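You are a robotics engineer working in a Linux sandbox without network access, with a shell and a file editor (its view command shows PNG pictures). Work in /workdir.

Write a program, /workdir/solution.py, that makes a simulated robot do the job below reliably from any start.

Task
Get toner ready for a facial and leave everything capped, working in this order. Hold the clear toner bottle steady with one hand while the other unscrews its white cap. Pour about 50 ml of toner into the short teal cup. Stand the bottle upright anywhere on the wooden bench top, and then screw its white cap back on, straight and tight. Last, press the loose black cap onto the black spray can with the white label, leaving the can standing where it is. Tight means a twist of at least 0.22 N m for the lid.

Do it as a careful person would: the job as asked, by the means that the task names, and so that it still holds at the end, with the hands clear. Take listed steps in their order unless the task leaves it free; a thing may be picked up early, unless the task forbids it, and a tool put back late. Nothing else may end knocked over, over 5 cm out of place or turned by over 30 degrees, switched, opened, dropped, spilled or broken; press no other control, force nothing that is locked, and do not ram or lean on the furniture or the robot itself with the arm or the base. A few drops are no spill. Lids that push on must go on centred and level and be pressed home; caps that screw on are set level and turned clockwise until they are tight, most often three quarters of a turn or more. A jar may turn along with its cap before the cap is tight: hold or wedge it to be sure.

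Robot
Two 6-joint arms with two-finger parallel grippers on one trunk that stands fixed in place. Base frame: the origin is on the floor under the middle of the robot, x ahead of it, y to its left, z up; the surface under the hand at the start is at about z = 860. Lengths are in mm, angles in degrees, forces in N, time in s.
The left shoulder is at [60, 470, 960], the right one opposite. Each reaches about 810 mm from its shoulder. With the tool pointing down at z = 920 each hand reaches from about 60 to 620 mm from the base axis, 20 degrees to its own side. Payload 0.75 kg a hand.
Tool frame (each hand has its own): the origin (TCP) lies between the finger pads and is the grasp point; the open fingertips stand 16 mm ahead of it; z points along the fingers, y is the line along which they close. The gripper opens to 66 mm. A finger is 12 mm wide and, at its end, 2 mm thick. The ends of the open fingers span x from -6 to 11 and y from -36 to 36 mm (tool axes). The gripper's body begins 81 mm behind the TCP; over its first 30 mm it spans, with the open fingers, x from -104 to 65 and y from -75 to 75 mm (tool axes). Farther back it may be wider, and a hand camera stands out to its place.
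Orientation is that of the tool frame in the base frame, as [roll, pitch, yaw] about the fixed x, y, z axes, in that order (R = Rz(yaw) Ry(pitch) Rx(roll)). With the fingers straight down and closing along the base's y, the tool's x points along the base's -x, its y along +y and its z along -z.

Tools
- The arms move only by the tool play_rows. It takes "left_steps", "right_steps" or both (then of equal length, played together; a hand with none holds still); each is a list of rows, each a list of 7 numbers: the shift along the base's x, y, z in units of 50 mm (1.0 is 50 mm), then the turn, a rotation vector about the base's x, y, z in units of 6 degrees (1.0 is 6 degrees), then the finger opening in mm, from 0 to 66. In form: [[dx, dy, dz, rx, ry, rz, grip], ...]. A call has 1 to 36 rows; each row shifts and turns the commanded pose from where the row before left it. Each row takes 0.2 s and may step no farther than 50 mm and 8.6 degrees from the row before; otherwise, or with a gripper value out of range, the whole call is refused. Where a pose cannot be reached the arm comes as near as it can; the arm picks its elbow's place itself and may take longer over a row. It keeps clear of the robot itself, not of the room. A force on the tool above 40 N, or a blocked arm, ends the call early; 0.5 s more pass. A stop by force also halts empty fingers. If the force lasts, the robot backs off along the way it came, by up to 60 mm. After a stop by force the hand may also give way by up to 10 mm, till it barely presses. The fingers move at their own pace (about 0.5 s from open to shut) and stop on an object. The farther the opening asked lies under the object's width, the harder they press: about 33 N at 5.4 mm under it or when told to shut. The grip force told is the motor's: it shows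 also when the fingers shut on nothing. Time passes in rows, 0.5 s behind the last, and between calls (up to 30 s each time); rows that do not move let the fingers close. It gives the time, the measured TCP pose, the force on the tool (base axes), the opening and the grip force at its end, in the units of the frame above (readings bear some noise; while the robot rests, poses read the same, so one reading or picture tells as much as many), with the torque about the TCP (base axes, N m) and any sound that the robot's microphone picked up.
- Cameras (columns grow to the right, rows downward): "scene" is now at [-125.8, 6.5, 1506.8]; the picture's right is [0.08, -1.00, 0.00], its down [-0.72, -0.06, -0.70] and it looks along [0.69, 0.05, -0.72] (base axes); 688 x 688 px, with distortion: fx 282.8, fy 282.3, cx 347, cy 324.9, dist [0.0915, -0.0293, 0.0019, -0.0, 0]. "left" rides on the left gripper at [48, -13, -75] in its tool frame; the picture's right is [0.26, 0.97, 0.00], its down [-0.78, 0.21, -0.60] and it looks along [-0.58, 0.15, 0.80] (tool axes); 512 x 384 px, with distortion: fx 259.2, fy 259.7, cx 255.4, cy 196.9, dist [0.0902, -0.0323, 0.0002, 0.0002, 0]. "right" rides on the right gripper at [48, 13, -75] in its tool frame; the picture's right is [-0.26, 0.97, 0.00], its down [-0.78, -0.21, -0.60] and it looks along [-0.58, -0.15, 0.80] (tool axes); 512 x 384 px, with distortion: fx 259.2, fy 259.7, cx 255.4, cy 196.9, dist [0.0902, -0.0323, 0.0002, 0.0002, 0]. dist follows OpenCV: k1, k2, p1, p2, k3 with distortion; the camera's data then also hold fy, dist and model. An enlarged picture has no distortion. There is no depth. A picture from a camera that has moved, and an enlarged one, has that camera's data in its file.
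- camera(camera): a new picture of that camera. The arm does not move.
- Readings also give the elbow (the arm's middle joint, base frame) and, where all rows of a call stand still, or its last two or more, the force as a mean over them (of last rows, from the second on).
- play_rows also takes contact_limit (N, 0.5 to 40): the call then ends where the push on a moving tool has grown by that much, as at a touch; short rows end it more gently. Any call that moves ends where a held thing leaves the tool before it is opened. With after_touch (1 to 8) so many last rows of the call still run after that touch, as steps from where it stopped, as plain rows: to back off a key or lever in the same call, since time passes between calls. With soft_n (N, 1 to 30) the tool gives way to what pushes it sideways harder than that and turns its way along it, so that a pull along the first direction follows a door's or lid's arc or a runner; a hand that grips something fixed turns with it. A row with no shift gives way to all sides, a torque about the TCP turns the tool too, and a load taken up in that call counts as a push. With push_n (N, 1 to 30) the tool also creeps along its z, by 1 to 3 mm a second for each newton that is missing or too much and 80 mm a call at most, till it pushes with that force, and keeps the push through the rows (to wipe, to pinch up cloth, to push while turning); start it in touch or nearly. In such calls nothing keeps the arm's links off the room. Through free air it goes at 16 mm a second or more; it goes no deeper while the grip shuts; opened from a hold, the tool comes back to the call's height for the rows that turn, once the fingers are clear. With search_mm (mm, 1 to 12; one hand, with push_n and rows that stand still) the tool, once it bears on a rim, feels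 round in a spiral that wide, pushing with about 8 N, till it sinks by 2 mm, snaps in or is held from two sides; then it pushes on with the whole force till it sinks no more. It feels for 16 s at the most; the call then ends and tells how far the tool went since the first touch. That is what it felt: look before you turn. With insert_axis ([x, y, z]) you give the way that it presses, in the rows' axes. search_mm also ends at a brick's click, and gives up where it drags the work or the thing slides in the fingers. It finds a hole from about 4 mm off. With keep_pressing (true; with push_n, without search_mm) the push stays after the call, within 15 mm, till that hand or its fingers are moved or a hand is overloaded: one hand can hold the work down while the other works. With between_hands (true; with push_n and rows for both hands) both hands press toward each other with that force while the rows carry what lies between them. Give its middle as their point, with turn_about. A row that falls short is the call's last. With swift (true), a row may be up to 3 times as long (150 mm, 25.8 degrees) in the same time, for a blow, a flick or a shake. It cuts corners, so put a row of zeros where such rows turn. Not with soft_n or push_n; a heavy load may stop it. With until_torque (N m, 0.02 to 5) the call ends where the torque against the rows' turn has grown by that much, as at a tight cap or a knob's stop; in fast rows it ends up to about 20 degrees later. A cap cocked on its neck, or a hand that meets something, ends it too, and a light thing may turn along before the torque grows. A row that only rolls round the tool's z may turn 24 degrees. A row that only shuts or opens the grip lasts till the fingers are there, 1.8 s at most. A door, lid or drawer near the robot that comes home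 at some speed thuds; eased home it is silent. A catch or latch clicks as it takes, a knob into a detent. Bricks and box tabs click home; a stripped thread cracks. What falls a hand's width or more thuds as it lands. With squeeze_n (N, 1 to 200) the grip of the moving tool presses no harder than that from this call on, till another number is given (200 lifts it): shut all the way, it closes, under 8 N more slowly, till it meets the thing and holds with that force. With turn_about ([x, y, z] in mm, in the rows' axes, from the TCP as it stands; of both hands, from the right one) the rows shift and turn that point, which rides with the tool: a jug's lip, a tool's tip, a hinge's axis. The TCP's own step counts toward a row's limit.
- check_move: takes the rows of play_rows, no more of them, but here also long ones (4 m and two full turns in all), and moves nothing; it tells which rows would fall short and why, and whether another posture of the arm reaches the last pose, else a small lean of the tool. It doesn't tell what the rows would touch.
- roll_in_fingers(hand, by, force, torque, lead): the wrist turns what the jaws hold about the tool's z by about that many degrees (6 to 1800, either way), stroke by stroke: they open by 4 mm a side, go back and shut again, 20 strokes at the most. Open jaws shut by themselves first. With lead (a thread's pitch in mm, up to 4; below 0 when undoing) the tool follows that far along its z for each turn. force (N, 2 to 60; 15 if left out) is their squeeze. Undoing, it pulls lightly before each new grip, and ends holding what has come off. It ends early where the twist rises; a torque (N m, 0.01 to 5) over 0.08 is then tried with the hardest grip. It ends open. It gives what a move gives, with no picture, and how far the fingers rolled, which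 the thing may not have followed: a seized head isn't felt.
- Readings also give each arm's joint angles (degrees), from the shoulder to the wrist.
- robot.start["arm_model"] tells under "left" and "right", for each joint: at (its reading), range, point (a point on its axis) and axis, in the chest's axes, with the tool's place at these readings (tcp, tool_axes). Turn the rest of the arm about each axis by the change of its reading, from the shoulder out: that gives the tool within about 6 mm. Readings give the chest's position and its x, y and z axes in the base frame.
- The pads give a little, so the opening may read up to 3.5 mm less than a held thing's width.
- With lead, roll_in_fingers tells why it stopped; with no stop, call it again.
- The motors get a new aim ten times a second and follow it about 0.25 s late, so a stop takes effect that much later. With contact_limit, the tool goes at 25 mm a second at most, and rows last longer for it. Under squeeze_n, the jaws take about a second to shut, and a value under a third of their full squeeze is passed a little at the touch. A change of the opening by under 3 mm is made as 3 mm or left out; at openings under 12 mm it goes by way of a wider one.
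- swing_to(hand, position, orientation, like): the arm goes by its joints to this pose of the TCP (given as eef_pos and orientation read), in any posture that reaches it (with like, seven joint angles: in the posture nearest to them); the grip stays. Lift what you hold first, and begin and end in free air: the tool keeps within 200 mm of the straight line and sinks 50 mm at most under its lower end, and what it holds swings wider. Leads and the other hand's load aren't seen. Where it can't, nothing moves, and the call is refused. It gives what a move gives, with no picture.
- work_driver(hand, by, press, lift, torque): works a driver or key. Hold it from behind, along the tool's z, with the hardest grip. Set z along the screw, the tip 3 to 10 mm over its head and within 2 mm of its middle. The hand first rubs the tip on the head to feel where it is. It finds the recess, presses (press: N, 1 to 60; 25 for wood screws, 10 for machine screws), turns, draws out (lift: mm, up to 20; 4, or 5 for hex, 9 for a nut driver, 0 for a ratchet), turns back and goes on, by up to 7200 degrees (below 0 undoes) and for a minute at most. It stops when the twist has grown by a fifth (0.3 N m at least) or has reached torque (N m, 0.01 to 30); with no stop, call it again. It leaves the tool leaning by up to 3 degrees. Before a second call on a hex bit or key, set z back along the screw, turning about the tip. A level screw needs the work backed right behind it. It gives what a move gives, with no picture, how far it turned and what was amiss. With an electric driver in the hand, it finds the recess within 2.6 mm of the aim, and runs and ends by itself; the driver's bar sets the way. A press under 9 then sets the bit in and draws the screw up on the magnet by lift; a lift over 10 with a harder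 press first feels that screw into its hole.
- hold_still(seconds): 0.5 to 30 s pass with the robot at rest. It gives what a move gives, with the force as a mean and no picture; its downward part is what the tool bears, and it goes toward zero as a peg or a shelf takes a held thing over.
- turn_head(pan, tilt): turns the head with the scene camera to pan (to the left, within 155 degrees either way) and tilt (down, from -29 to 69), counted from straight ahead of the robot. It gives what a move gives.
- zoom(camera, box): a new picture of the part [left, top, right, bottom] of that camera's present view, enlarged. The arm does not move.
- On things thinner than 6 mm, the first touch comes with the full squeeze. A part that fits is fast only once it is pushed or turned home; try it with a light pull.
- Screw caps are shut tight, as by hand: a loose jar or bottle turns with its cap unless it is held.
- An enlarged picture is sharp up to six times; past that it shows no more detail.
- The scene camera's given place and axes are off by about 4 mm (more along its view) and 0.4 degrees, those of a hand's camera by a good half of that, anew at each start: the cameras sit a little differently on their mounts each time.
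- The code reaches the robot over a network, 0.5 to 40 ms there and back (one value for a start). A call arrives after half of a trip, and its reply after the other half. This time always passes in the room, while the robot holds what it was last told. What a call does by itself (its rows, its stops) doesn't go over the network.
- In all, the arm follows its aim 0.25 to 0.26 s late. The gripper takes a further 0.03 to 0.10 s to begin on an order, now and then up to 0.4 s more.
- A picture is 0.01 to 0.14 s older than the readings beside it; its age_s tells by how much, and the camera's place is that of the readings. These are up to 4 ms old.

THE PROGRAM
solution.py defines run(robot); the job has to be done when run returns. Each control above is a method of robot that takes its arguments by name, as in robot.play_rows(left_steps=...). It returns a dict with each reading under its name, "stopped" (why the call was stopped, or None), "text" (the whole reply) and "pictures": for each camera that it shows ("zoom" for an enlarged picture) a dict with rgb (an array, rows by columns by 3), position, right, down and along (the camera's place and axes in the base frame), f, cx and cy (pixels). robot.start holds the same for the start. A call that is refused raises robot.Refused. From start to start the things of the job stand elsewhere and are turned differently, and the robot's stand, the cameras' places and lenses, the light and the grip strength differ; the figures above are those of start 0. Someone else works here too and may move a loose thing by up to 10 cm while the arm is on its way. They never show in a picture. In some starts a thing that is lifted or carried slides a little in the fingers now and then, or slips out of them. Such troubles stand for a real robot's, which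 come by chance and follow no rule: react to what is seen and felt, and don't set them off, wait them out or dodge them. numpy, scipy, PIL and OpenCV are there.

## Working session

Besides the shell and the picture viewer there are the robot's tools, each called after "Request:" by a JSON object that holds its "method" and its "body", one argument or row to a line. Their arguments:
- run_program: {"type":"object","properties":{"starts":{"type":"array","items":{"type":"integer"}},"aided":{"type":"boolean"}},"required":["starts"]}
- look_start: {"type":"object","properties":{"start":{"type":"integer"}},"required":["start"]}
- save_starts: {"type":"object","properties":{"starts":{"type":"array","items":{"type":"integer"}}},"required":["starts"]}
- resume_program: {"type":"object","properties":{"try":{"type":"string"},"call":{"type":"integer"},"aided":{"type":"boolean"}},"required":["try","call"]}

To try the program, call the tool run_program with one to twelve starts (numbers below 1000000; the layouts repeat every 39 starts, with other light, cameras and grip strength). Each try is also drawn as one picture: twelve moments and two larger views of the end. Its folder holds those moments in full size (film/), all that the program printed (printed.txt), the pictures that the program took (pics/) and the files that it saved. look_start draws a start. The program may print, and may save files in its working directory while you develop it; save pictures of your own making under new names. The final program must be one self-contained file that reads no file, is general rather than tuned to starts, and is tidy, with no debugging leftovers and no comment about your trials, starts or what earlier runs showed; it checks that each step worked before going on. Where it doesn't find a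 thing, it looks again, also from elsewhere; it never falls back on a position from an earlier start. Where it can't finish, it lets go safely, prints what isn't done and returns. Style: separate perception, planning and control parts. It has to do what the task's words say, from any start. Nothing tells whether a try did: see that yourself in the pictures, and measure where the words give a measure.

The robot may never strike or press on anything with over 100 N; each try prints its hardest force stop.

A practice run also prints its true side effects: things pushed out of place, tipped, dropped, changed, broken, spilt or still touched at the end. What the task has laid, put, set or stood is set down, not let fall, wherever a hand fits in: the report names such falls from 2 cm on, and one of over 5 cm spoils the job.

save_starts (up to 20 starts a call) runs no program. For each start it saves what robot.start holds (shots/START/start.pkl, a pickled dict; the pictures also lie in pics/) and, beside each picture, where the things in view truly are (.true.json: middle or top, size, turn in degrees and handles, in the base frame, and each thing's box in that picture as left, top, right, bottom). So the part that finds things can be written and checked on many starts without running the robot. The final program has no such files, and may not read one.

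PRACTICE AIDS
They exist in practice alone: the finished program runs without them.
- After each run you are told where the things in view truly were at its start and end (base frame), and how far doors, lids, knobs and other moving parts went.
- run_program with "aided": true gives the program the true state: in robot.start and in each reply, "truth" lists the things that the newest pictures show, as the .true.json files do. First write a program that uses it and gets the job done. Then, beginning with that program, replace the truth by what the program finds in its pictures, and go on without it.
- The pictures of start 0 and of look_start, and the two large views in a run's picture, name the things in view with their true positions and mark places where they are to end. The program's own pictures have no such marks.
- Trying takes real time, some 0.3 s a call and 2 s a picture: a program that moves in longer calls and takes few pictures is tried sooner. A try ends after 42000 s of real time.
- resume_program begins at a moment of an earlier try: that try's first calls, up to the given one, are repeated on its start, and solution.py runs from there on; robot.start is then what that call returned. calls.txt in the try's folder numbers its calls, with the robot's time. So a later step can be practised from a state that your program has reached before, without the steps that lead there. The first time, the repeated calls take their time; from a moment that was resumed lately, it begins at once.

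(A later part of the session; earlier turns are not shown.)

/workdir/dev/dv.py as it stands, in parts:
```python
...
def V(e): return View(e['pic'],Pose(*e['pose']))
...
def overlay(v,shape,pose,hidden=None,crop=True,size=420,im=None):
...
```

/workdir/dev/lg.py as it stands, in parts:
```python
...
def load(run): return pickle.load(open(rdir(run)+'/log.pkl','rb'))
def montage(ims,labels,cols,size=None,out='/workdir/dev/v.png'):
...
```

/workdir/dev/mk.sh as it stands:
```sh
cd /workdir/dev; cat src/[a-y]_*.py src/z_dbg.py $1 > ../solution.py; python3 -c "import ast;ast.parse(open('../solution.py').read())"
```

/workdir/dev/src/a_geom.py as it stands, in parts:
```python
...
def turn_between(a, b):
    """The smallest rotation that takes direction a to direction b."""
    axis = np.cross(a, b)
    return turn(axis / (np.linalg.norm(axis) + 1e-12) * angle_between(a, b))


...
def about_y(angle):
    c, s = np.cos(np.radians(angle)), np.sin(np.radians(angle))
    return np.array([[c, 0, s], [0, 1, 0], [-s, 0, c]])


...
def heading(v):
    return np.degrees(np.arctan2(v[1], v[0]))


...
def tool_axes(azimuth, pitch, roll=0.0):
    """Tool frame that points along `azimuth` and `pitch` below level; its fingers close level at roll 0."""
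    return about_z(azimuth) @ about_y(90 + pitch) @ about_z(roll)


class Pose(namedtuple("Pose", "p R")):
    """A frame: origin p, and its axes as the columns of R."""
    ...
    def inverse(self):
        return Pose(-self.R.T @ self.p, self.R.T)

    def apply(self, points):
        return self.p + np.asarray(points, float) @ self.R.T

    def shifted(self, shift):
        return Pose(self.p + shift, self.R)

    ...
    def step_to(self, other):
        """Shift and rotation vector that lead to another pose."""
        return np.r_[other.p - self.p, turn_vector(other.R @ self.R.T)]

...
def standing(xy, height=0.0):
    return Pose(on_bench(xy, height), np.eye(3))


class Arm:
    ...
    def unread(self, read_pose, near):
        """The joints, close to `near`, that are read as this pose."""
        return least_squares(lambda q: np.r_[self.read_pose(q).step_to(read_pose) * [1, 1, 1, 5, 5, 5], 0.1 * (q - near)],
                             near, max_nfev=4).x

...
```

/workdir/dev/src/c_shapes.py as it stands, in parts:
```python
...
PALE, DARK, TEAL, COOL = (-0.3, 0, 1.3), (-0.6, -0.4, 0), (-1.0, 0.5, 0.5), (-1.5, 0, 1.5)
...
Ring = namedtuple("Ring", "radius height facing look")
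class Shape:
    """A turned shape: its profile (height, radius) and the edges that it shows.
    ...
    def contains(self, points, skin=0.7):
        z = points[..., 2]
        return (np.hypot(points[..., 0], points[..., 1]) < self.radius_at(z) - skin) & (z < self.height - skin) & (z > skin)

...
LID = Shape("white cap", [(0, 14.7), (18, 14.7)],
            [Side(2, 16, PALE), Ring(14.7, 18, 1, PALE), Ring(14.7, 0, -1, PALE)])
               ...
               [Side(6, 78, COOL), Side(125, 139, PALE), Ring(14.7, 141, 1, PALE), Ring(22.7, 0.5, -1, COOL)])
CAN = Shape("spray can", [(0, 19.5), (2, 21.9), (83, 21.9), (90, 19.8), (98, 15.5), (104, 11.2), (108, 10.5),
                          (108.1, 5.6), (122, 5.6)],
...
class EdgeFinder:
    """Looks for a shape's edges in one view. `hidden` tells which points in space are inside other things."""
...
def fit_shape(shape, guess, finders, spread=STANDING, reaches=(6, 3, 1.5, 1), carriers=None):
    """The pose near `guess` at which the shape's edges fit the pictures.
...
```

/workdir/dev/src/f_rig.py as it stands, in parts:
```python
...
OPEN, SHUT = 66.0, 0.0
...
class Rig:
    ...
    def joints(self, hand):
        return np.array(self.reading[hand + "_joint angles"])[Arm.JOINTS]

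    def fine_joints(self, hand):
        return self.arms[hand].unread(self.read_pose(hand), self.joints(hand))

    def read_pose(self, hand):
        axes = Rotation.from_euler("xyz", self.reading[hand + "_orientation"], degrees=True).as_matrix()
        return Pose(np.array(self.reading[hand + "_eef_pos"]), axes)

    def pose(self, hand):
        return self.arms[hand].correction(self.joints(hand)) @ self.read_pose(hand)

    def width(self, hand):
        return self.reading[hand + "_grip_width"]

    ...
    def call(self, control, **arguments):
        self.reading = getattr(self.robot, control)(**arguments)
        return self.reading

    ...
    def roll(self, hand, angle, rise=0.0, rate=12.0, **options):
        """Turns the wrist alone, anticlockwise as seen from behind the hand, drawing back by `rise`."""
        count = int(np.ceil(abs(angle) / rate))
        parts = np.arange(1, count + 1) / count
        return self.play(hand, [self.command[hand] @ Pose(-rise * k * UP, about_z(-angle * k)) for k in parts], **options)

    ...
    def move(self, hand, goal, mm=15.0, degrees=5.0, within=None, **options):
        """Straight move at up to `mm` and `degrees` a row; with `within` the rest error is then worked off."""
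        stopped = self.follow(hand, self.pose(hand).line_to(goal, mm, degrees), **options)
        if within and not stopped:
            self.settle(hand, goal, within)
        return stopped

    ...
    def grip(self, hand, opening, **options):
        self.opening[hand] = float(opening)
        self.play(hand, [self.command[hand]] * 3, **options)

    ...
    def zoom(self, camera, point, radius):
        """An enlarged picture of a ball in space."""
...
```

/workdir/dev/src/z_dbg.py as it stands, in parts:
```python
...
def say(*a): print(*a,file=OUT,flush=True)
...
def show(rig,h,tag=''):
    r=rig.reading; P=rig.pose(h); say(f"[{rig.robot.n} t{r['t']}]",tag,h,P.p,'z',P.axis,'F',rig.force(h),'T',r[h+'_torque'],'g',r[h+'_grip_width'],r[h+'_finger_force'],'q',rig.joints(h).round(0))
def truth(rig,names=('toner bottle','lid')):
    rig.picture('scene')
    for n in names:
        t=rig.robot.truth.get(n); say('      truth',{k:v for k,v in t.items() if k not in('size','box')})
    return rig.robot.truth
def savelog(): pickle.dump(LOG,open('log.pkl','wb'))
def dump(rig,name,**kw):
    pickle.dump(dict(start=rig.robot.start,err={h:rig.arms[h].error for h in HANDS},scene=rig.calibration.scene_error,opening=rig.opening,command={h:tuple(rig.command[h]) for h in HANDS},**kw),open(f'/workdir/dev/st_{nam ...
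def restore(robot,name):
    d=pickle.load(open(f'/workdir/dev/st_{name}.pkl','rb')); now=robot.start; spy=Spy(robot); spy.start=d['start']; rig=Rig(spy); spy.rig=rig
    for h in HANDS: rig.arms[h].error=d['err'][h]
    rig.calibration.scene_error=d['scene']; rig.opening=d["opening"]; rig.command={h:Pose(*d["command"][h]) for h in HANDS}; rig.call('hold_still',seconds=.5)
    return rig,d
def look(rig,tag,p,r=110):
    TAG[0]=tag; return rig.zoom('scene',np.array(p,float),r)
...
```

View /workdir/dev/v.png

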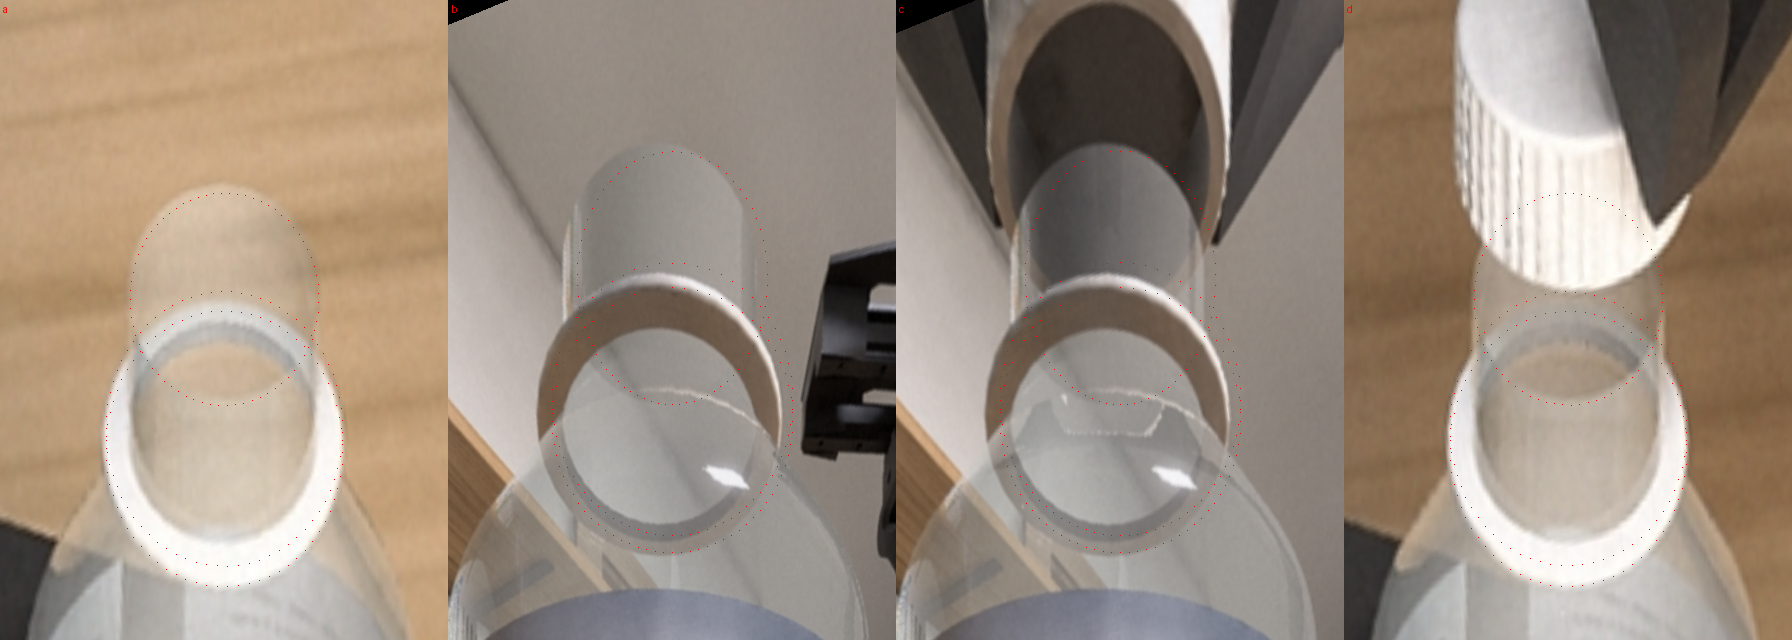

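```bash
cd /workdir/dev; python3 - <<'E'
s=open('src/c_shapes.py').read()
s=s.replace('''CAN = Shape(''','''COLLAR = Shape("bottle's collar", [(0, 14.9), (2, 14.9)], [Ring(14.9, 2, 1, PALE), Ring(14.9, 0, -1, PALE)])
COLLAR_SEAT = 119.3
CAN = Shape(''')
s=s.replace("14.7","14.9")
open('src/c_shapes.py','w').write(s)
E
cat > e14.py <<'E'
I3=np.eye(3)
def fingers(rig,h):
    P=rig.pose(h).inverse(); w=rig.width(h)/2
    def f(pts):
        p=P.apply(pts); back=np.clip(16-p[...,2],0,90); y=np.abs(p[...,1])
        return (p[...,2]<17)&(p[...,2]>-100)&(np.abs(p[...,0]-2)<9+.38*back)&(y>w-1)&(y<w+4+.42*back)
    return f
def run(robot):
    rig,d=restore(robot,'off0'); T=d['T']; A=rig.arms['right']; held=Pose(*d['held'])
    def inhand(tag,guess):
        TAG[0]=tag; P=rig.pose('right'); c=(P@guess).apply([0,0,9]); z=rig.zoom('right',c,28); s=look(rig,tag,c,40); out=[]
        for vs in([z],[s],[z,s]):
            f=fit_shape(LID,guess,[EdgeFinder(v,fingers(rig,'right')) for v in vs],spread=(4,4,4,4,4),carriers=[P]*len(vs),reaches=(4,2,1.5,1)); say('  inhand',f.pose.p,f.pose.axis,round(f.support,2),f.count)
        return f.pose
    try:
        g=inhand('held',Pose(np.array([0,0,20.]),about_y(180)))
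        P=rig.pose('right'); goal=P.shifted([0,0,860-(P@g).p[2]])
        rig.move('right',goal.shifted([0,0,15])); rig.move('right',goal.shifted([0,0,-1]),mm=3); show(rig,'right','down'); truth(rig,('lid',))
        c=(rig.pose('right')@g).p; rig.grip('right',50); rig.move('right',rig.pose('right').shifted([0,0,45])); truth(rig,('lid',))
        TAG[0]='lying'; z=rig.zoom('right',c+[0,0,9],28); f=fit_shape(LID,standing(c),[EdgeFinder(z)]); say('lid',f.pose.p,f.support)
        G=Pose(f.pose.p+[0,0,19.5],tool_axes(heading(c-A.shoulder),90,-80)); rig.move('right',G.shifted([0,0,45])); rig.move('right',G,mm=6,within=1); rig.grip('right',SHUT); show(rig,'right','shut'); g=rig.pose('right').inverse()@f.pose
        rig.move('right',G.shifted([0,0,170]),mm=20); g=inhand('again',g)
        B=rig.pose('left')@held; K=B@Pose(np.array([0,0,COLLAR_SEAT]),I3); s=look(rig,'collar',K.p,40); f=fit_shape(COLLAR,K,[EdgeFinder(s)],spread=(6,6,.7,.7,.7)); say('collar',f.pose.p,f.pose.axis,f.support); K=f.pose
        def over(K,h):
            R0=tool_axes(heading(K.p-A.shoulder),90,-80)@g.R; R=turn_between(R0[:,2],K.axis)@R0
            return Pose(K.apply([0,0,h-COLLAR_SEAT]),R)@g.inverse()
        rig.move('right',over(K,175),mm=20); rig.move('right',over(K,150),mm=8,within=1)
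        TAG[0]='over'; z=rig.zoom('right',K.p+[0,0,20],38); s2=look(rig,'over',K.p+[0,0,20],40); rig.zoom('left',K.p+[0,0,15],35); lidw=rig.pose('right')@g; fg=fingers(rig,'right')
        hid=lambda p:fg(p)|LID.contains(lidw.inverse().apply(p),-1)
        for vs in([z],[s2],[z,s]):
            f=fit_shape(COLLAR,K,[EdgeFinder(v,None if v is s else hid) for v in vs],spread=(6,6,3,.7,.7),reaches=(4,2,1.5,1)); say('collar',f.pose.p,f.pose.axis,round(f.support,2),f.count)
        K=f.pose; g=inhand('over',g); truth(rig)
        rig.move('right',over(K,143),mm=3,within=.6); say(over(K,143).step_to(rig.pose('right'))); truth(rig)
        dump(rig,'over0',T=T,held=tuple(held),g=tuple(g),K=tuple(K)); say('over at',rig.robot.n)
        for h in(139,135,131,128,125):
            rig.move('right',over(K,h),mm=2); show(rig,'right',f'h{h}'); say(over(K,h).step_to(rig.pose('right'))); truth(rig,('lid',))
        for k in range(16):
            rig.roll('right',-10,rise=-.1,rate=5); show(rig,'right',f'cw{k}')
        truth(rig); rig.grip('right',40); rig.roll('right',160,rate=22); rig.grip('right',SHUT); truth(rig)
        dump(rig,'half0',T=T,held=tuple(held),g=tuple(g),K=tuple(K)); say('half at',rig.robot.n)
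        for k in range(32):
            rig.roll('right',-5,rise=-.05,rate=2.5); r=rig.reading; say(k,r['right_torque'],rig.joints('right')[5],A.unread(rig.command['right'],rig.joints('right'))[5].round(2),rig.fine_joints('right')[5].round(2),r['left_torque'])
            if abs(r['right_torque'][2])>.15: truth(rig)
            if abs(r['right_torque'][2])>.5: break
    finally: savelog()
E
sh mk.sh e14.py
```

```text
(no output)
```

Request:
{"method": "resume_program", "body": {
  "try": "015_start0",
  "call": 118,
  "aided": true
}}

```text
start 0: the program ran to its end; ended at 237 s after 119 calls; force stops 0; side effects: toner bottle is still touched; toner bottle/cap is still touched; picture: runs/019_start0/film.png
truly, at the start (base frame, mm): toner bottle middle [351.0, 89.0, 929.0], turned -66.0 degrees; mixing cup middle [410.0, 291.0, 895.0], turned -123.0 degrees; care bench top top [660.0, 70.0, 860.0], turned -90.0 degrees; deodorant can middle [512.0, -11.0, 921.0], turned 147.0 degrees; lid middle [351.0, 89.0, 992.0], turned -66.0 degrees; deodorant can cap middle [380.0, -200.0, 884.0], turned -90.0 degrees; measuring jug middle [596.0, 123.0, 920.0], turned -80.0 degrees; rinsing beaker middle [610.0, -20.0, 910.0], turned -90.0 degrees; battery middle [650.0, 169.0, 885.0], turned -90.0 degrees; battery middle [650.0, 201.0, 885.0], turned -90.0 degrees; wax spatula middle [600.0, -165.0, 861.0], turned -94.0 degrees; battery middle [650.0, 233.0, 885.0], turned -90.0 degrees; battery middle [650.0, 265.0, 885.0], turned -90.0 degrees
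truly, at the end (base frame, mm): toner bottle middle [316.0, -71.0, 929.0], turned -84.0 degrees; mixing cup middle [410.0, 291.0, 895.0], turned -123.0 degrees; deodorant can middle [512.0, -11.0, 921.0], turned 147.0 degrees; lid middle [315.0, -71.0, 993.0], turned 82.0 degrees; deodorant can cap middle [380.0, -200.0, 884.0], turned -90.0 degrees; rinsing beaker middle [610.0, -20.0, 910.0], turned -90.0 degrees; wax spatula middle [600.0, -165.0, 861.0], turned -94.0 degrees; measuring jug middle [596.0, 123.0, 920.0], turned -80.0 degrees; blush brush middle [639.0, -245.0, 874.0], turned -85.0 degrees; wax pot middle [692.0, -56.0, 898.0], turned -110.0 degrees; powder brush middle [640.0, -326.0, 874.0], turned -85.0 degrees; battery middle [650.0, 169.0, 885.0], turned -90.0 degrees
truly, parts that move: right bench top drawer slides from 0 (shut) to 343 (open) mm: 0 at the start, 0 to 0 on the way, 0 at the end; right bench second drawer slides from 0 (shut) to 343 (open) mm: 0 at the start, 0 to 0 on the way, 0 at the end; bench cupboard right door turns from 0 (shut) to 100 (open) degrees: 0 at the start, 0 to 0 on the way, 0 at the end
```

```bash
cd /workdir/dev; cat ../runs/019*/dbg.txt; python3 lg.py 19
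```

```text
  inhand [-0.22  1.32 20.46] [ 0.01  0.   -1.  ] 0.55 48
  inhand [-0.74 -0.38 21.28] [ 0.02 -0.01 -1.  ] 0.96 35
  inhand [-1.06  0.07 20.85] [ 0.02 -0.01 -1.  ] 0.64 88
[5 t149.2] down right [ 307.38 -274.54  881.17] z [ 0.  0. -1.] F [1.8 1.8 5. ] T [-0.22, 0.25, 0.01] g 28.4 33.2 q [ 37.   2. 124.   3.  57. -92.]
      truth {'name': 'lid', 'centre': [298.0, -274.0, 870.0], 'yaw': 10.0, 'tilt': 0, 'foot_top_z': [861.0, 879.0]}
      truth {'name': 'lid', 'centre': [298.0, -274.0, 869.0], 'yaw': 10.0, 'tilt': 0, 'foot_top_z': [860.0, 878.0]}
lid [ 306.83 -274.73  860.  ] 1.0
[23 t163.9] shut right [ 309.74 -273.58  880.  ] z [ 0.01  0.   -1.  ] F [-8.5  -6.38  0.98] T [0.01, -0.21, 0.08] g 28.1 32.8 q [ 37.   3. 124.   3.  56. -84.]
  inhand [-0.99  1.04 19.46] [ 0.01 -0.01 -1.  ] 0.61 45
  inhand [-1.6  -0.16 19.5 ] [ 0.01 -0.02 -1.  ] 1.0 36
  inhand [-1.27  0.3  19.61] [ 0.   -0.02 -1.  ] 0.76 81
collar [326.86 -72.   979.02] [0.   0.01 1.  ] 0.9848361550233304
collar [323.78 -72.52 979.11] [0.   0.01 1.  ] 0.61 18
collar [327.23 -71.98 979.05] [0.   0.01 1.  ] 0.95 42
collar [324.63 -71.62 981.43] [0.   0.01 1.  ] 0.84 70
  inhand [-1.09  1.07 20.25] [ 0.01 -0.01 -1.  ] 0.85 44
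  inhand [-1.2  -0.09 19.4 ] [ 0.   -0.01 -1.  ] 1.0 31
  inhand [-1.14  0.82 19.83] [ 0.   -0.03 -1.  ] 0.82 76
      truth {'name': 'toner bottle', 'centre': [320.0, -72.0, 929.0], 'yaw': -78.0, 'tilt': 0, 'foot_top_z': [860.0, 998.0]}
      truth {'name': 'lid', 'centre': [319.0, -72.0, 1019.0], 'yaw': 28.0, 'tilt': 1, 'foot_top_z': [1009.0, 1028.0]}
[ 0.71 -0.56  0.24  0.06  0.33  0.03]
      truth {'name': 'toner bottle', 'centre': [320.0, -72.0, 929.0], 'yaw': -78.0, 'tilt': 0, 'foot_top_z': [860.0, 998.0]}
      truth {'name': 'lid', 'centre': [318.0, -71.0, 1014.0], 'yaw': 29.0, 'tilt': 0, 'foot_top_z': [1005.0, 1023.0]}
over at 49
[50 t182.3] h139 right [ 325.55  -72.71 1018.27] z [ 0.01  0.   -1.  ] F [11.5 15.3  6. ] T [-0.23, 0.29, 0.01] g 28.1 33.4 q [ 55.  24.  64.   3.  94. -84.]
[-0.28 -0.88 -2.7  -0.21  0.3  -0.  ]
      truth {'name': 'lid', 'centre': [317.0, -72.0, 1008.0], 'yaw': 29.0, 'tilt': 0, 'foot_top_z': [999.0, 1017.0]}
[52 t183.1] h135 right [ 325.77  -72.54 1017.51] z [ 0.02  0.01 -1.  ] F [13.4 16.9  5.6] T [-0.19, 0.24, 0.04] g 28.1 33.0 q [ 55.  24.  65.   2.  94. -84.]
[-0.04 -0.68  0.53 -0.1  -0.04  0.01]
      truth {'name': 'lid', 'centre': [317.0, -71.0, 1007.0], 'yaw': 29.0, 'tilt': 1, 'foot_top_z': [998.0, 1016.0]}
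[54 t184.3] h131 right [ 325.53  -72.43 1017.71] z [ 0.02  0.01 -1.  ] F [11.5 15.2  9.9] T [-0.39, 0.1, 0.02] g 28.1 32.9 q [ 55.  23.  65.   2.  93. -84.]
[-0.27 -0.54  4.73  0.15 -0.37  0.02]
      truth {'name': 'lid', 'centre': [317.0, -71.0, 1007.0], 'yaw': 29.0, 'tilt': 1, 'foot_top_z': [998.0, 1016.0]}
[56 t185.7] h128 right [ 325.7   -72.43 1017.87] z [ 0.02  0.02 -1.  ] F [ 2.4  4.5 15.5] T [-0.41, 0.12, 0.05] g 28.1 33.0 q [ 55.  23.  66.   2.  92. -84.]
[-0.08 -0.51  7.89  0.6  -0.46 -0.16]
      truth {'name': 'lid', 'centre': [317.0, -71.0, 1007.0], 'yaw': 28.0, 'tilt': 1, 'foot_top_z': [998.0, 1017.0]}
[58 t187.4] h125 right [ 325.66  -72.65 1017.93] z [ 0.03  0.03 -1.  ] F [ 0.5 -0.2 13.3] T [-0.08, -0.13, 0.0] g 28.1 33.2 q [ 55.  23.  66.   2.  92. -84.]
[-0.11 -0.71 10.96  0.98 -0.65 -0.24]
      truth {'name': 'lid', 'centre': [317.0, -71.0, 1007.0], 'yaw': 28.0, 'tilt': 2, 'foot_top_z': [998.0, 1017.0]}
[60 t188.4] cw0 right [ 326.66  -72.53 1017.81] z [ 0.03  0.03 -1.  ] F [ 3.8  3.  18.4] T [-0.5, -0.11, 0.08] g 28.1 32.5 q [ 55.  23.  66.   2.  92. -75.]
[61 t189.3] cw1 right [ 327.16  -73.13 1017.89] z [ 0.03  0.03 -1.  ] F [-0.5 -4.6  9.7] T [0.08, -0.23, 0.1] g 28.1 32.7 q [ 55.  23.  66.   2.  92. -65.]
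[62 t190.3] cw2 right [ 326.97  -73.22 1006.37] z [ 0.01  0.01 -1.  ] F [ 1.4 -0.4  4.4] T [-0.02, -0.04, 0.02] g 28.1 33.3 q [ 55.  24.  67.   2.  92. -55.]
[63 t191.2] cw3 right [ 326.87  -73.23 1006.23] z [ 0.01  0.   -1.  ] F [ -9.2 -14.6  -3.5] T [0.21, -0.35, 0.04] g 28.1 33.1 q [ 55.  24.  67.   2.  92. -45.]
[64 t192.3] cw4 right [ 327.05  -73.15 1006.05] z [ 0.01  0.   -1.  ] F [ 0.1 -1.2  3.4] T [-0.12, -0.06, 0.1] g 28.1 32.8 q [ 55.  24.  67.   2.  92. -35.]
[65 t193.3] cw5 right [ 327.11  -73.16 1005.96] z [ 0.01  0.01 -1.  ] F [2.4 3.7 6.1] T [-0.36, -0.07, 0.09] g 28.1 33.1 q [ 55.  24.  67.   3.  92. -25.]
[66 t194.2] cw6 right [ 327.04  -73.03 1005.85] z [ 0.01  0.   -1.  ] F [-3.3 -6.7  2.1] T [0.01, -0.15, 0.06] g 28.1 33.1 q [ 55.  24.  67.   2.  92. -15.]
[67 t195.1] cw7 right [ 327.12  -73.06 1005.96] z [ 0.01  0.   -1.  ] F [-1.8 -2.7  4.2] T [-0.17, -0.15, 0.08] g 28.1 33.4 q [55. 24. 67.  3. 92. -5.]
[68 t196.1] cw8 right [ 327.01  -73.06 1005.8 ] z [ 0.01  0.   -1.  ] F [1.7 1.3 6.2] T [-0.25, -0.08, 0.07] g 28.1 32.7 q [55. 24. 67.  2. 92.  5.]
[69 t197.0] cw9 right [ 326.97  -73.05 1005.63] z [ 0.01  0.01 -1.  ] F [0.6 0.3 4.8] T [-0.28, -0.23, 0.06] g 28.1 32.8 q [55. 24. 67.  3. 92. 15.]
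[70 t197.9] cw10 right [ 327.01  -72.93 1005.5 ] z [ 0.02  0.   -1.  ] F [ 8.3  9.3 12.3] T [-0.52, 0.37, 0.1] g 28.1 33.3 q [55. 24. 67.  2. 91. 26.]
[71 t198.8] cw11 right [ 327.01  -73.03 1005.43] z [ 0.01  0.   -1.  ] F [-3.4 -5.4 -1.1] T [-0.05, -0.39, 0.03] g 28.1 32.2 q [55. 24. 67.  2. 92. 35.]
[72 t199.8] cw12 right [ 327.11  -73.06 1005.2 ] z [ 0.01  0.   -1.  ] F [ 8.3 12.5 12.6] T [-0.55, 0.18, 0.09] g 28.1 32.5 q [55. 24. 67.  2. 91. 45.]
[73 t200.7] cw13 right [ 327.16  -73.13 1005.06] z [ 0.01  0.   -1.  ] F [4.6 6.3 8.1] T [-0.47, 0.18, 0.09] g 28.1 32.8 q [55. 24. 67.  2. 91. 55.]
[74 t201.6] cw14 right [ 327.04  -73.13 1005.  ] z [ 0.01  0.   -1.  ] F [10.3 13.2 13.7] T [-0.6, 0.24, 0.1] g 28.1 32.9 q [55. 24. 67.  2. 91. 65.]
[75 t202.5] cw15 right [ 326.94  -73.17 1004.91] z [ 0.02  0.   -1.  ] F [ 8.9 10.7 11.7] T [-0.59, 0.26, 0.11] g 28.1 33.3 q [55. 24. 67.  2. 91. 75.]
      truth {'name': 'toner bottle', 'centre': [319.0, -72.0, 929.0], 'yaw': -79.0, 'tilt': 1, 'foot_top_z': [860.0, 998.0]}
      truth {'name': 'lid', 'centre': [319.0, -73.0, 994.0], 'yaw': -131.0, 'tilt': 1, 'foot_top_z': [985.0, 1004.0]}
      truth {'name': 'toner bottle', 'centre': [319.0, -72.0, 929.0], 'yaw': -79.0, 'tilt': 1, 'foot_top_z': [860.0, 999.0]}
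      truth {'name': 'lid', 'centre': [318.0, -73.0, 994.0], 'yaw': -130.0, 'tilt': 1, 'foot_top_z': [985.0, 1004.0]}
half at 80
0 [-0.24, 0.07, 0.09] -80.1 -79.55 -80.14 [0.09, -0.07, -0.03]
1 [-0.3, 0.13, 0.08] -74.9 -74.55 -74.82 [0.03, -0.09, -0.07]
2 [-0.26, 0.1, 0.06] -69.9 -69.55 -69.93 [0.12, -0.03, -0.01]
3 [-0.35, 0.11, 0.08] -64.8 -64.55 -64.73 [0.07, -0.08, 0.01]
4 [0.34, -0.11, 0.05] -59.8 -59.55 -59.82 [0.08, -0.1, -0.01]
5 [0.15, -0.14, 0.1] -54.9 -54.55 -54.91 [0.12, -0.12, -0.03]
6 [0.18, -0.11, 0.07] -50.0 -49.55 -50.0 [0.07, -0.13, 0.02]
7 [-0.19, 0.14, 0.04] -44.9 -44.55 -44.92 [0.05, -0.19, -0.04]
8 [0.23, -0.01, 0.09] -39.8 -39.55 -39.84 [0.1, -0.16, -0.02]
9 [0.23, -0.02, 0.06] -34.7 -34.55 -34.71 [0.08, -0.16, -0.05]
10 [-0.08, 0.14, 0.08] -29.9 -29.55 -29.93 [0.0, -0.21, 0.0]
11 [0.05, 0.06, 0.07] -24.8 -24.55 -24.82 [0.06, -0.17, 0.01]
12 [-0.13, 0.24, 0.08] -19.6 -19.55 -19.6 [-0.03, -0.18, -0.05]
13 [-0.14, 0.25, 0.05] -14.6 -14.55 -14.62 [0.05, -0.2, -0.03]
14 [0.5, -0.04, 0.06] -9.5 -9.55 -9.5 [0.14, -0.16, 0.05]
15 [-0.12, 0.18, 0.06] -4.8 -4.55 -4.81 [0.06, -0.21, -0.03]
16 [-0.15, 0.29, 0.06] 0.4 0.45 0.38 [0.06, -0.17, -0.06]
17 [0.27, 0.04, 0.01] 5.5 5.45 5.46 [0.13, -0.2, -0.08]
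18 [0.16, 0.16, 0.05] 10.3 10.45 10.29 [0.1, -0.14, -0.05]
19 [0.41, -0.08, 0.03] 15.2 15.45 15.15 [0.1, -0.17, 0.02]
20 [0.37, -0.06, 0.01] 20.5 20.45 20.44 [0.04, -0.22, -0.11]
21 [0.35, -0.04, 0.06] 25.2 25.45 25.24 [0.07, -0.24, -0.12]
22 [0.44, -0.06, 0.07] 30.3 30.45 30.33 [0.06, -0.22, -0.05]
23 [0.18, 0.07, 0.18] 35.2 35.45 35.22 [0.1, -0.19, -0.13]
      truth {'name': 'toner bottle', 'centre': [318.0, -73.0, 929.0], 'yaw': -79.0, 'tilt': 1, 'foot_top_z': [860.0, 999.0]}
      truth {'name': 'lid', 'centre': [316.0, -73.0, 993.0], 'yaw': 110.0, 'tilt': 1, 'foot_top_z': [984.0, 1002.0]}
24 [-0.04, 0.25, 0.26] 39.9 40.45 39.92 [0.08, -0.16, -0.2]
      truth {'name': 'toner bottle', 'centre': [318.0, -73.0, 929.0], 'yaw': -79.0, 'tilt': 1, 'foot_top_z': [860.0, 999.0]}
      truth {'name': 'lid', 'centre': [316.0, -73.0, 993.0], 'yaw': 105.0, 'tilt': 1, 'foot_top_z': [984.0, 1002.0]}
25 [0.09, 0.11, 0.33] 44.5 45.45 44.49 [0.05, -0.14, -0.24]
      truth {'name': 'toner bottle', 'centre': [318.0, -73.0, 929.0], 'yaw': -79.0, 'tilt': 1, 'foot_top_z': [860.0, 999.0]}
      truth {'name': 'lid', 'centre': [316.0, -73.0, 993.0], 'yaw': 101.0, 'tilt': 1, 'foot_top_z': [984.0, 1002.0]}
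26 [0.07, 0.08, 0.4] 49.1 50.45 49.08 [-0.04, -0.1, -0.25]
      truth {'name': 'toner bottle', 'centre': [318.0, -73.0, 929.0], 'yaw': -79.0, 'tilt': 1, 'foot_top_z': [860.0, 999.0]}
      truth {'name': 'lid', 'centre': [316.0, -73.0, 993.0], 'yaw': 96.0, 'tilt': 1, 'foot_top_z': [984.0, 1002.0]}
27 [-0.27, 0.21, 0.48] 54.1 55.45 54.1 [-0.03, -0.12, -0.33]
      truth {'name': 'toner bottle', 'centre': [318.0, -73.0, 929.0], 'yaw': -79.0, 'tilt': 1, 'foot_top_z': [860.0, 999.0]}
      truth {'name': 'lid', 'centre': [316.0, -73.0, 993.0], 'yaw': 91.0, 'tilt': 1, 'foot_top_z': [984.0, 1002.0]}
28 [0.34, -0.39, 0.45] 58.8 60.45 58.78 [0.02, -0.03, -0.38]
      truth {'name': 'toner bottle', 'centre': [317.0, -73.0, 929.0], 'yaw': -80.0, 'tilt': 1, 'foot_top_z': [860.0, 999.0]}
      truth {'name': 'lid', 'centre': [316.0, -72.0, 993.0], 'yaw': 87.0, 'tilt': 1, 'foot_top_z': [984.0, 1002.0]}
29 [0.11, -0.06, 0.16] 65.2 65.45 65.27 [-0.15, -0.2, -0.3]
      truth {'name': 'toner bottle', 'centre': [317.0, -72.0, 929.0], 'yaw': -83.0, 'tilt': 1, 'foot_top_z': [860.0, 999.0]}
      truth {'name': 'lid', 'centre': [316.0, -72.0, 993.0], 'yaw': 84.0, 'tilt': 1, 'foot_top_z': [984.0, 1002.0]}
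30 [0.04, -0.05, 0.54] 68.6 70.45 68.65 [-0.15, 0.01, -0.39]
      truth {'name': 'toner bottle', 'centre': [316.0, -71.0, 929.0], 'yaw': -84.0, 'tilt': 1, 'foot_top_z': [860.0, 999.0]}
      truth {'name': 'lid', 'centre': [315.0, -71.0, 993.0], 'yaw': 82.0, 'tilt': 1, 'foot_top_z': [983.0, 1002.0]}
0:right_zoom:2:held 1:scene_zoom:3:held 2:scene:6:held 3:scene:9:held 4:right_zoom:10:lying 5:right_zoom:25:again 6:scene_zoom:26:again 7:scene_zoom:27:collar 8:right_zoom:32:over 9:scene_zoom:33:over 10:left_zoom:34:over 11:right_zoom:35:over 12:scene_zoom:36:over 13:scene:37:over 14:scene:49:over 15:scene:51:over 16:scene:53:over 17:scene:55:over 18:scene:57:over 19:scene:59:over 20:scene:76:over 21:scene:80:over 22:scene:105:over 23:scene:107:over 24:scene:109:over 25:scene:111:over 26:scene:113:over 27:scene:115:over 28:scene:117:over 29:scene:119:over
```

```bash
cd /workdir/dev; cat > t21.py <<'E'
from dv import *
L=load(19); d=pickle.load(open('st_over0.pkl','rb')); g=Pose(*d['g']); K=Pose(*d['K'])
ims=[]
for i in (5,11,12):
    e=L[i]; ims.append(overlay(V(e),LID,Pose(*e['tool']['right'])@g,size=500))
K2=Pose(np.array([326.9,-72,979.05]),K.R)
for i in (8,9,10): ims.append(overlay(V(L[i]),COLLAR,K2,size=500))
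montage(ims,'abcdef',3)
E
python3 t21.py
```

```text
(no output)
```

View /workdir/dev/v.png

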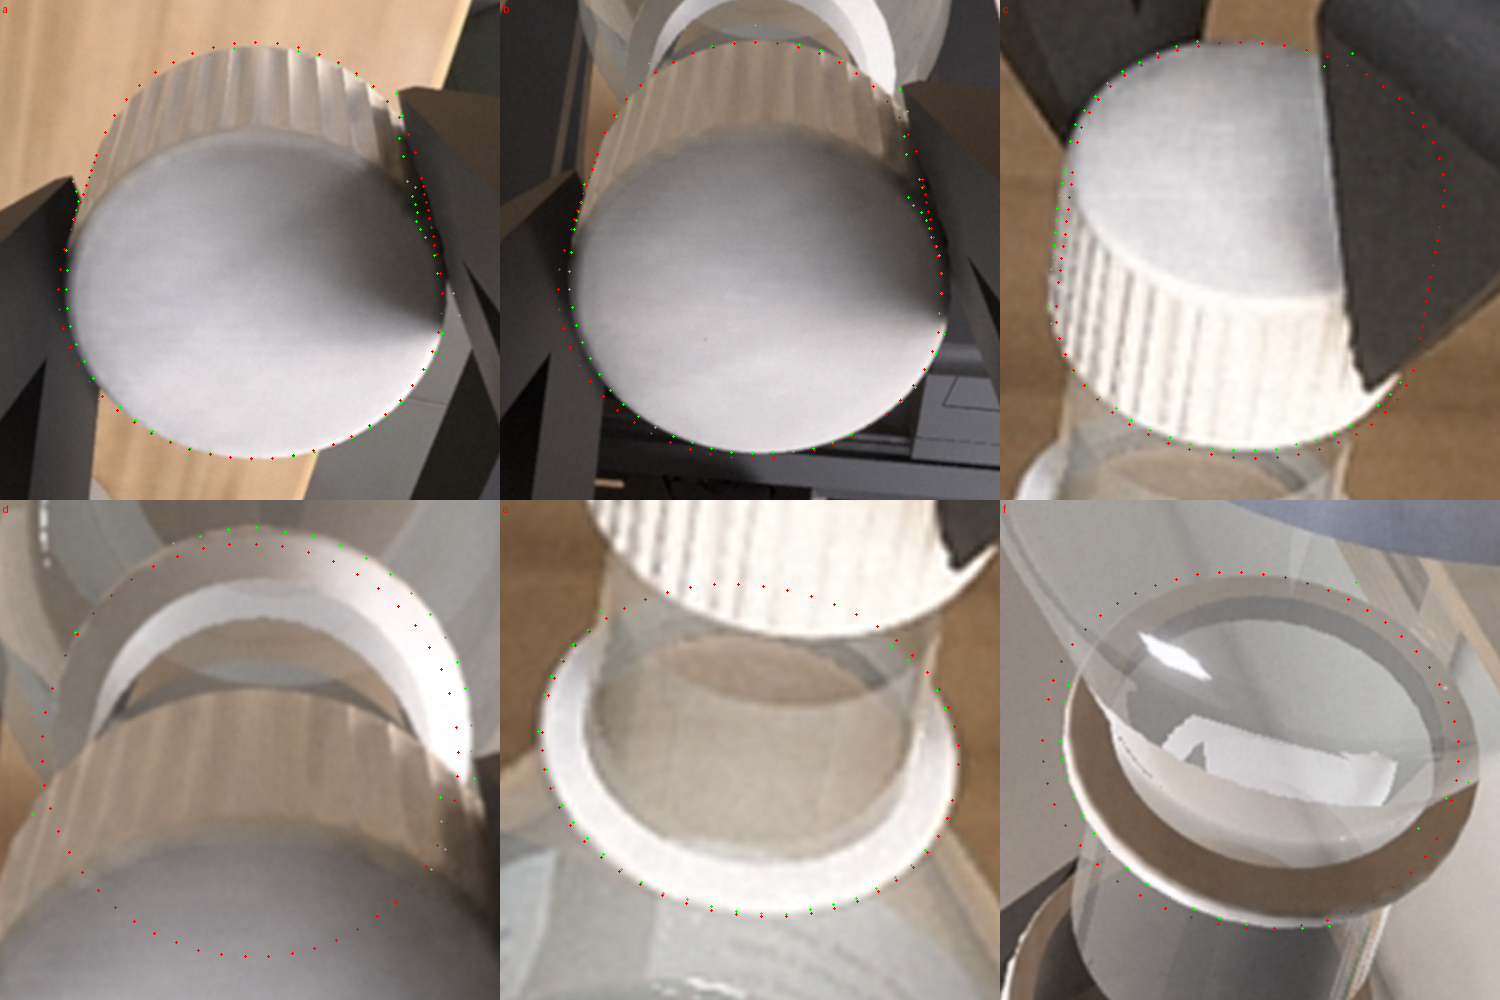

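```bash
cd /workdir/dev; cat > e15.py <<'E'
def run(robot):
    rig,d=restore(robot,'over0'); T=d['T']; A=rig.arms['right']; held=Pose(*d['held']); g=Pose(*d['g']); K=Pose(np.array([327.,-72,979.05]),d['K'][1])
    def over(h,dx=0,dy=0):
        R0=tool_axes(heading(K.p-A.shoulder),90,-80)@g.R; R=turn_between(R0[:,2],K.axis)@R0
        return Pose(K.apply([dx,dy,h-COLLAR_SEAT]),R)@g.inverse()
    def st(tag): say(tag,'cap at',K.inverse().apply((rig.pose('right')@g).p)+[0,0,COLLAR_SEAT]); show(rig,'right'); truth(rig)
    try:
        for dx,dy in((0,0),(0,3.),(3,0)):
            rig.move('right',over(143,dx,dy),mm=3,within=.6); st('start')
            r=rig.call('play_rows',right_steps=[[0,0,0,0,0,0,0]]*8,push_n=5); say(r['text'].split('head pan')[1]); st('pushed')
            if dx or dy: r=rig.call('play_rows',right_steps=[[0,0,0,0,0,0,0]]*8,push_n=8,search_mm=5); say(r['text'].split('head pan')[1]); st('searched')
            rig.call('hold_still',seconds=2); st('still')
            rig.command['right']=rig.read_pose('right'); rig.move('right',over(150),mm=3); st('up 150'); 
            say(rig.move('right',over(170),mm=3,contact_limit=.5)); st('resync')
    finally: savelog()
E
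sh mk.sh e15.py
```

```text
(no output)
```

Request:
{"method": "resume_program", "body": {
  "try": "019_start0",
  "call": 167,
  "aided": true
}}

```text
start 0: the program ran to its end; ended at 264 s after 65 calls; force stops 0; side effects: toner bottle is still touched; toner bottle/cap is still touched; picture: runs/020_start0/film.png
truly, at the start (base frame, mm): toner bottle middle [351.0, 89.0, 929.0], turned -66.0 degrees; mixing cup middle [410.0, 291.0, 895.0], turned -123.0 degrees; care bench top top [660.0, 70.0, 860.0], turned -90.0 degrees; deodorant can middle [512.0, -11.0, 921.0], turned 147.0 degrees; lid middle [351.0, 89.0, 992.0], turned -66.0 degrees; deodorant can cap middle [380.0, -200.0, 884.0], turned -90.0 degrees; measuring jug middle [596.0, 123.0, 920.0], turned -80.0 degrees; rinsing beaker middle [610.0, -20.0, 910.0], turned -90.0 degrees; battery middle [650.0, 169.0, 885.0], turned -90.0 degrees; battery middle [650.0, 201.0, 885.0], turned -90.0 degrees; wax spatula middle [600.0, -165.0, 861.0], turned -94.0 degrees; battery middle [650.0, 233.0, 885.0], turned -90.0 degrees; battery middle [650.0, 265.0, 885.0], turned -90.0 degrees
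truly, at the end (base frame, mm): toner bottle middle [318.0, -73.0, 929.0], turned -80.0 degrees; mixing cup middle [410.0, 291.0, 895.0], turned -123.0 degrees; deodorant can middle [512.0, -11.0, 921.0], turned 147.0 degrees; lid middle [312.0, -67.0, 1008.0], turned 29.0 degrees; deodorant can cap middle [380.0, -200.0, 884.0], turned -90.0 degrees; rinsing beaker middle [610.0, -20.0, 910.0], turned -90.0 degrees; wax spatula middle [600.0, -165.0, 861.0], turned -94.0 degrees; measuring jug middle [596.0, 123.0, 920.0], turned -80.0 degrees; blush brush middle [639.0, -245.0, 874.0], turned -85.0 degrees; wax pot middle [692.0, -56.0, 898.0], turned -110.0 degrees; powder brush middle [640.0, -326.0, 874.0], turned -85.0 degrees; battery middle [650.0, 169.0, 885.0], turned -90.0 degrees
truly, parts that move: right bench top drawer slides from 0 (shut) to 343 (open) mm: 0 at the start, 0 to 0 on the way, 0 at the end; right bench second drawer slides from 0 (shut) to 343 (open) mm: 0 at the start, 0 to 0 on the way, 0 at the end; bench cupboard right door turns from 0 (shut) to 100 (open) degrees: 0 at the start, 0 to 0 on the way, 0 at the end
```

```bash
cd /workdir/dev; cat ../runs/020*/dbg.txt | sed "s/'name': //; s/'foot_top_z.*//"
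```

```text
start cap at [ -0.75  -0.26 142.38]
[12 t190.6]  right [ 327.44  -72.23 1021.98] z [ 0.01  0.01 -1.  ] F [-6.  -8.4 -5.8] T [-0.15, 0.16, 0.03] g 28.1 32.9 q [ 55.  24.  63.   2.  95. -84.]
      truth {'toner bottle', 'centre': [320.0, -72.0, 929.0], 'yaw': -78.0, 'tilt': 0, 
      truth {'lid', 'centre': [319.0, -71.0, 1012.0], 'yaw': 29.0, 'tilt': 0, 
, tilt: [4.5, 45.9]
pushed cap at [ -0.51   2.28 138.29]
[14 t192.8]  right [ 327.94  -70.16 1017.87] z [ 0.03  0.02 -1.  ] F [5.55 6.6  7.38] T [0.06, 0.04, 0.05] g 28.1 32.8 q [ 55.  24.  65.   2.  92. -84.]
      truth {'toner bottle', 'centre': [320.0, -72.0, 929.0], 'yaw': -78.0, 'tilt': 0, 
      truth {'lid', 'centre': [320.0, -69.0, 1007.0], 'yaw': 29.0, 'tilt': 2, 
still cap at [ -0.65   2.23 138.33]
[16 t195.4]  right [ 327.8   -70.19 1017.91] z [ 0.03  0.02 -1.  ] F [3.38 3.82 5.67] T [0.0, 0.02, 0.06] g 28.1 33.3 q [ 55.  24.  65.   2.  92. -84.]
      truth {'toner bottle', 'centre': [320.0, -72.0, 929.0], 'yaw': -78.0, 'tilt': 0, 
      truth {'lid', 'centre': [319.0, -69.0, 1007.0], 'yaw': 29.0, 'tilt': 2, 
up 150 cap at [ -0.63   1.92 152.69]
[18 t196.8]  right [ 327.85  -70.41 1032.27] z [ 0.02  0.02 -1.  ] F [-11.4 -14.2  -8.1] T [0.25, -0.28, -0.04] g 28.1 32.9 q [ 55.  24.  62.   3.  95. -84.]
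      truth {'toner bottle', 'centre': [320.0, -72.0, 929.0], 'yaw': -78.0, 'tilt': 0, 
      truth {'lid', 'centre': [319.0, -69.0, 1022.0], 'yaw': 29.0, 'tilt': 1, 
   ! 20 play_rows stopped in row 2 (right hand): the force on the tool changed by as much as was asked; the commanded pose now lies on the row's line, as far along as the tool got ["stopped in row 2 (right hand): the force on the tool changed by as much as was asked; the commanded pose now lies on the row's line, as far along as the tool got"]
stopped in row 2 (right hand): the force on the tool changed by as much as was asked; the commanded pose now lies on the row's line, as far along as the tool got
resync cap at [  0.78   2.34 154.82]
[20 t197.8]  right [ 329.3   -70.3  1034.39] z [ 0.03  0.03 -1.  ] F [ 7.5 10.3  7.2] T [-0.25, 0.19, -0.01] g 28.1 33.5 q [ 55.  24.  62.   2.  96. -84.]
      truth {'toner bottle', 'centre': [320.0, -72.0, 929.0], 'yaw': -78.0, 'tilt': 0, 
      truth {'lid', 'centre': [321.0, -69.0, 1024.0], 'yaw': 29.0, 'tilt': 2, 
start cap at [  0.44   4.2  147.78]
[32 t206.6]  right [ 329.4   -68.37 1027.34] z [ 0.02  0.02 -1.  ] F [ 0.2 -0.3  3.8] T [-0.2, 0.25, -0.01] g 28.1 33.4 q [ 55.  24.  62.   3.  95. -84.]
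      truth {'toner bottle', 'centre': [320.0, -72.0, 929.0], 'yaw': -78.0, 'tilt': 0, 
      truth {'lid', 'centre': [321.0, -67.0, 1017.0], 'yaw': 29.0, 'tilt': 1, 
, tilt: [4.5, 45.9]
pushed cap at [ -0.35   5.23 138.68]
[34 t208.8]  right [ 328.65  -67.44 1018.23] z [ 0.03  0.03 -1.  ] F [5.08 6.31 9.27] T [0.25, -0.16, -0.06] g 28.1 33.0 q [ 55.  24.  64.   2.  92. -84.]
      truth {'toner bottle', 'centre': [320.0, -72.0, 929.0], 'yaw': -78.0, 'tilt': 0, 
      truth {'lid', 'centre': [320.0, -66.0, 1007.0], 'yaw': 29.0, 'tilt': 2, 
   ! 36 play_rows None ['the right tool went since the first touch: [0.0, -7.4, 0.4]']
, tilt: [4.5, 45.9]
searched cap at [  1.56  -1.45 139.01]
[36 t225.9]  right [ 329.09  -74.84 1018.59] z [ 0.03  0.06 -1.  ] F [ 1.62  3.67 15.66] T [0.12, 0.08, -0.07] g 28.1 33.0 q [ 54.  21.  68.   3.  89. -87.]
      truth {'toner bottle', 'centre': [318.0, -74.0, 930.0], 'yaw': -79.0, 'tilt': 2, 
      truth {'lid', 'centre': [321.0, -73.0, 1008.0], 'yaw': 31.0, 'tilt': 3, 
still cap at [  2.56  -2.86 138.9 ]
[38 t228.5]  right [ 329.74  -76.35 1018.49] z [ 0.03  0.05 -1.  ] F [ 6.99 15.3  15.42] T [0.36, -0.1, -0.05] g 28.1 32.7 q [ 54.  21.  68.   3.  90. -87.]
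      truth {'toner bottle', 'centre': [318.0, -74.0, 930.0], 'yaw': -79.0, 'tilt': 2, 
      truth {'lid', 'centre': [321.0, -75.0, 1008.0], 'yaw': 31.0, 'tilt': 3, 
up 150 cap at [  5.26  -6.7  147.1 ]
[40 t229.9]  right [ 331.97  -79.4  1026.74] z [ 0.02 -0.01 -1.  ] F [-10.6 -16.8  -8.1] T [0.25, -0.19, -0.01] g 28.1 33.0 q [ 54.  24.  63.   2.  96. -85.]
      truth {'toner bottle', 'centre': [319.0, -73.0, 930.0], 'yaw': -79.0, 'tilt': 2, 
      truth {'lid', 'centre': [324.0, -78.0, 1016.0], 'yaw': 29.0, 'tilt': 1, 
   ! 42 play_rows stopped in row 2 (right hand): the force on the tool changed by as much as was asked; the commanded pose now lies on the row's line, as far along as the tool got ["stopped in row 2 (right hand): the force on the tool changed by as much as was asked; the commanded pose now lies on the row's line, as far along as the tool got"]
stopped in row 2 (right hand): the force on the tool changed by as much as was asked; the commanded pose now lies on the row's line, as far along as the tool got
resync cap at [  5.36  -8.62 148.19]
[42 t231.0]  right [ 331.79  -81.11 1027.84] z [ 0.01 -0.02 -1.  ] F [ -9.8 -13.9  -9.3] T [0.25, -0.26, -0.04] g 28.1 32.5 q [ 54.  24.  62.   2.  97. -85.]
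      truth {'toner bottle', 'centre': [319.0, -73.0, 930.0], 'yaw': -79.0, 'tilt': 2, 
      truth {'lid', 'centre': [323.0, -80.0, 1017.0], 'yaw': 29.0, 'tilt': 1, 
start cap at [  4.35   0.25 144.01]
[54 t240.1]  right [ 332.52  -72.84 1023.58] z [ 0.01  0.01 -1.  ] F [-2.3 -1.8 -4.1] T [0.22, -0.28, -0.06] g 28.1 32.6 q [ 54.  24.  62.   2.  95. -85.]
      truth {'toner bottle', 'centre': [319.0, -73.0, 930.0], 'yaw': -79.0, 'tilt': 2, 
      truth {'lid', 'centre': [324.0, -72.0, 1013.0], 'yaw': 29.0, 'tilt': 0, 
, tilt: [4.5, 45.9]
pushed cap at [  4.71   1.26 138.8 ]
[56 t242.3]  right [ 332.86  -72.26 1018.37] z [ 0.02  0.02 -1.  ] F [ 7.41 10.62  7.7 ] T [-0.28, 0.14, -0.01] g 28.1 33.0 q [ 54.  24.  65.   3.  92. -85.]
      truth {'toner bottle', 'centre': [319.0, -73.0, 929.0], 'yaw': -79.0, 'tilt': 2, 
      truth {'lid', 'centre': [324.0, -71.0, 1008.0], 'yaw': 29.0, 'tilt': 1, 
   ! 58 play_rows None ['the right tool went since the first touch: [-0.3, -4.5, -0.1]']
, tilt: [4.5, 45.9]
searched cap at [  6.02  -2.77 138.59]
[58 t259.1]  right [ 332.79  -77.1  1018.18] z [ 0.05  0.06 -1.  ] F [ 2.2   3.85 15.32] T [-0.41, 0.3, 0.11] g 28.1 33.0 q [ 54.  21.  69.   2.  88. -86.]
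      truth {'toner bottle', 'centre': [318.0, -73.0, 929.0], 'yaw': -80.0, 'tilt': 1, 
      truth {'lid', 'centre': [324.0, -75.0, 1008.0], 'yaw': 30.0, 'tilt': 3, 
still cap at [  4.79  -2.01 138.7 ]
[60 t261.6]  right [ 331.7   -76.15 1018.28] z [ 0.05  0.06 -1.  ] F [ 8.4   5.76 22.98] T [-0.52, 0.12, 0.1] g 28.1 33.2 q [ 54.  21.  69.   2.  88. -86.]
      truth {'toner bottle', 'centre': [318.0, -72.0, 929.0], 'yaw': -80.0, 'tilt': 0, 
      truth {'lid', 'centre': [323.0, -74.0, 1008.0], 'yaw': 30.0, 'tilt': 3, 
up 150 cap at [ -6.53   1.61 139.15]
[62 t263.2]  right [ 322.45  -69.   1018.73] z [-0.   -0.01 -1.  ] F [-10.5 -17.6  -7.2] T [0.21, -0.23, 0.0] g 28.1 33.4 q [ 56.  25.  63.   3.  96. -84.]
      truth {'toner bottle', 'centre': [318.0, -73.0, 929.0], 'yaw': -80.0, 'tilt': 0, 
      truth {'lid', 'centre': [314.0, -68.0, 1008.0], 'yaw': 29.0, 'tilt': 1, 
   ! 64 play_rows stopped in row 3 (right hand): the force on the tool changed by as much as was asked; the commanded pose now lies on the row's line, as far along as the tool got ["stopped in row 3 (right hand): the force on the tool changed by as much as was asked; the commanded pose now lies on the row's line, as far along as the tool got"]
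stopped in row 3 (right hand): the force on the tool changed by as much as was asked; the commanded pose now lies on the row's line, as far along as the tool got
resync cap at [ -8.52   1.67 139.25]
[64 t264.4]  right [ 320.51  -68.49 1018.84] z [-0.   -0.01 -1.  ] F [2.1 4.6 3.1] T [-0.24, 0.26, 0.03] g 28.1 33.3 q [ 56.  25.  63.   3.  96. -84.]
      truth {'toner bottle', 'centre': [318.0, -73.0, 929.0], 'yaw': -80.0, 'tilt': 0, 
      truth {'lid', 'centre': [312.0, -67.0, 1008.0], 'yaw': 29.0, 'tilt': 2, 
```

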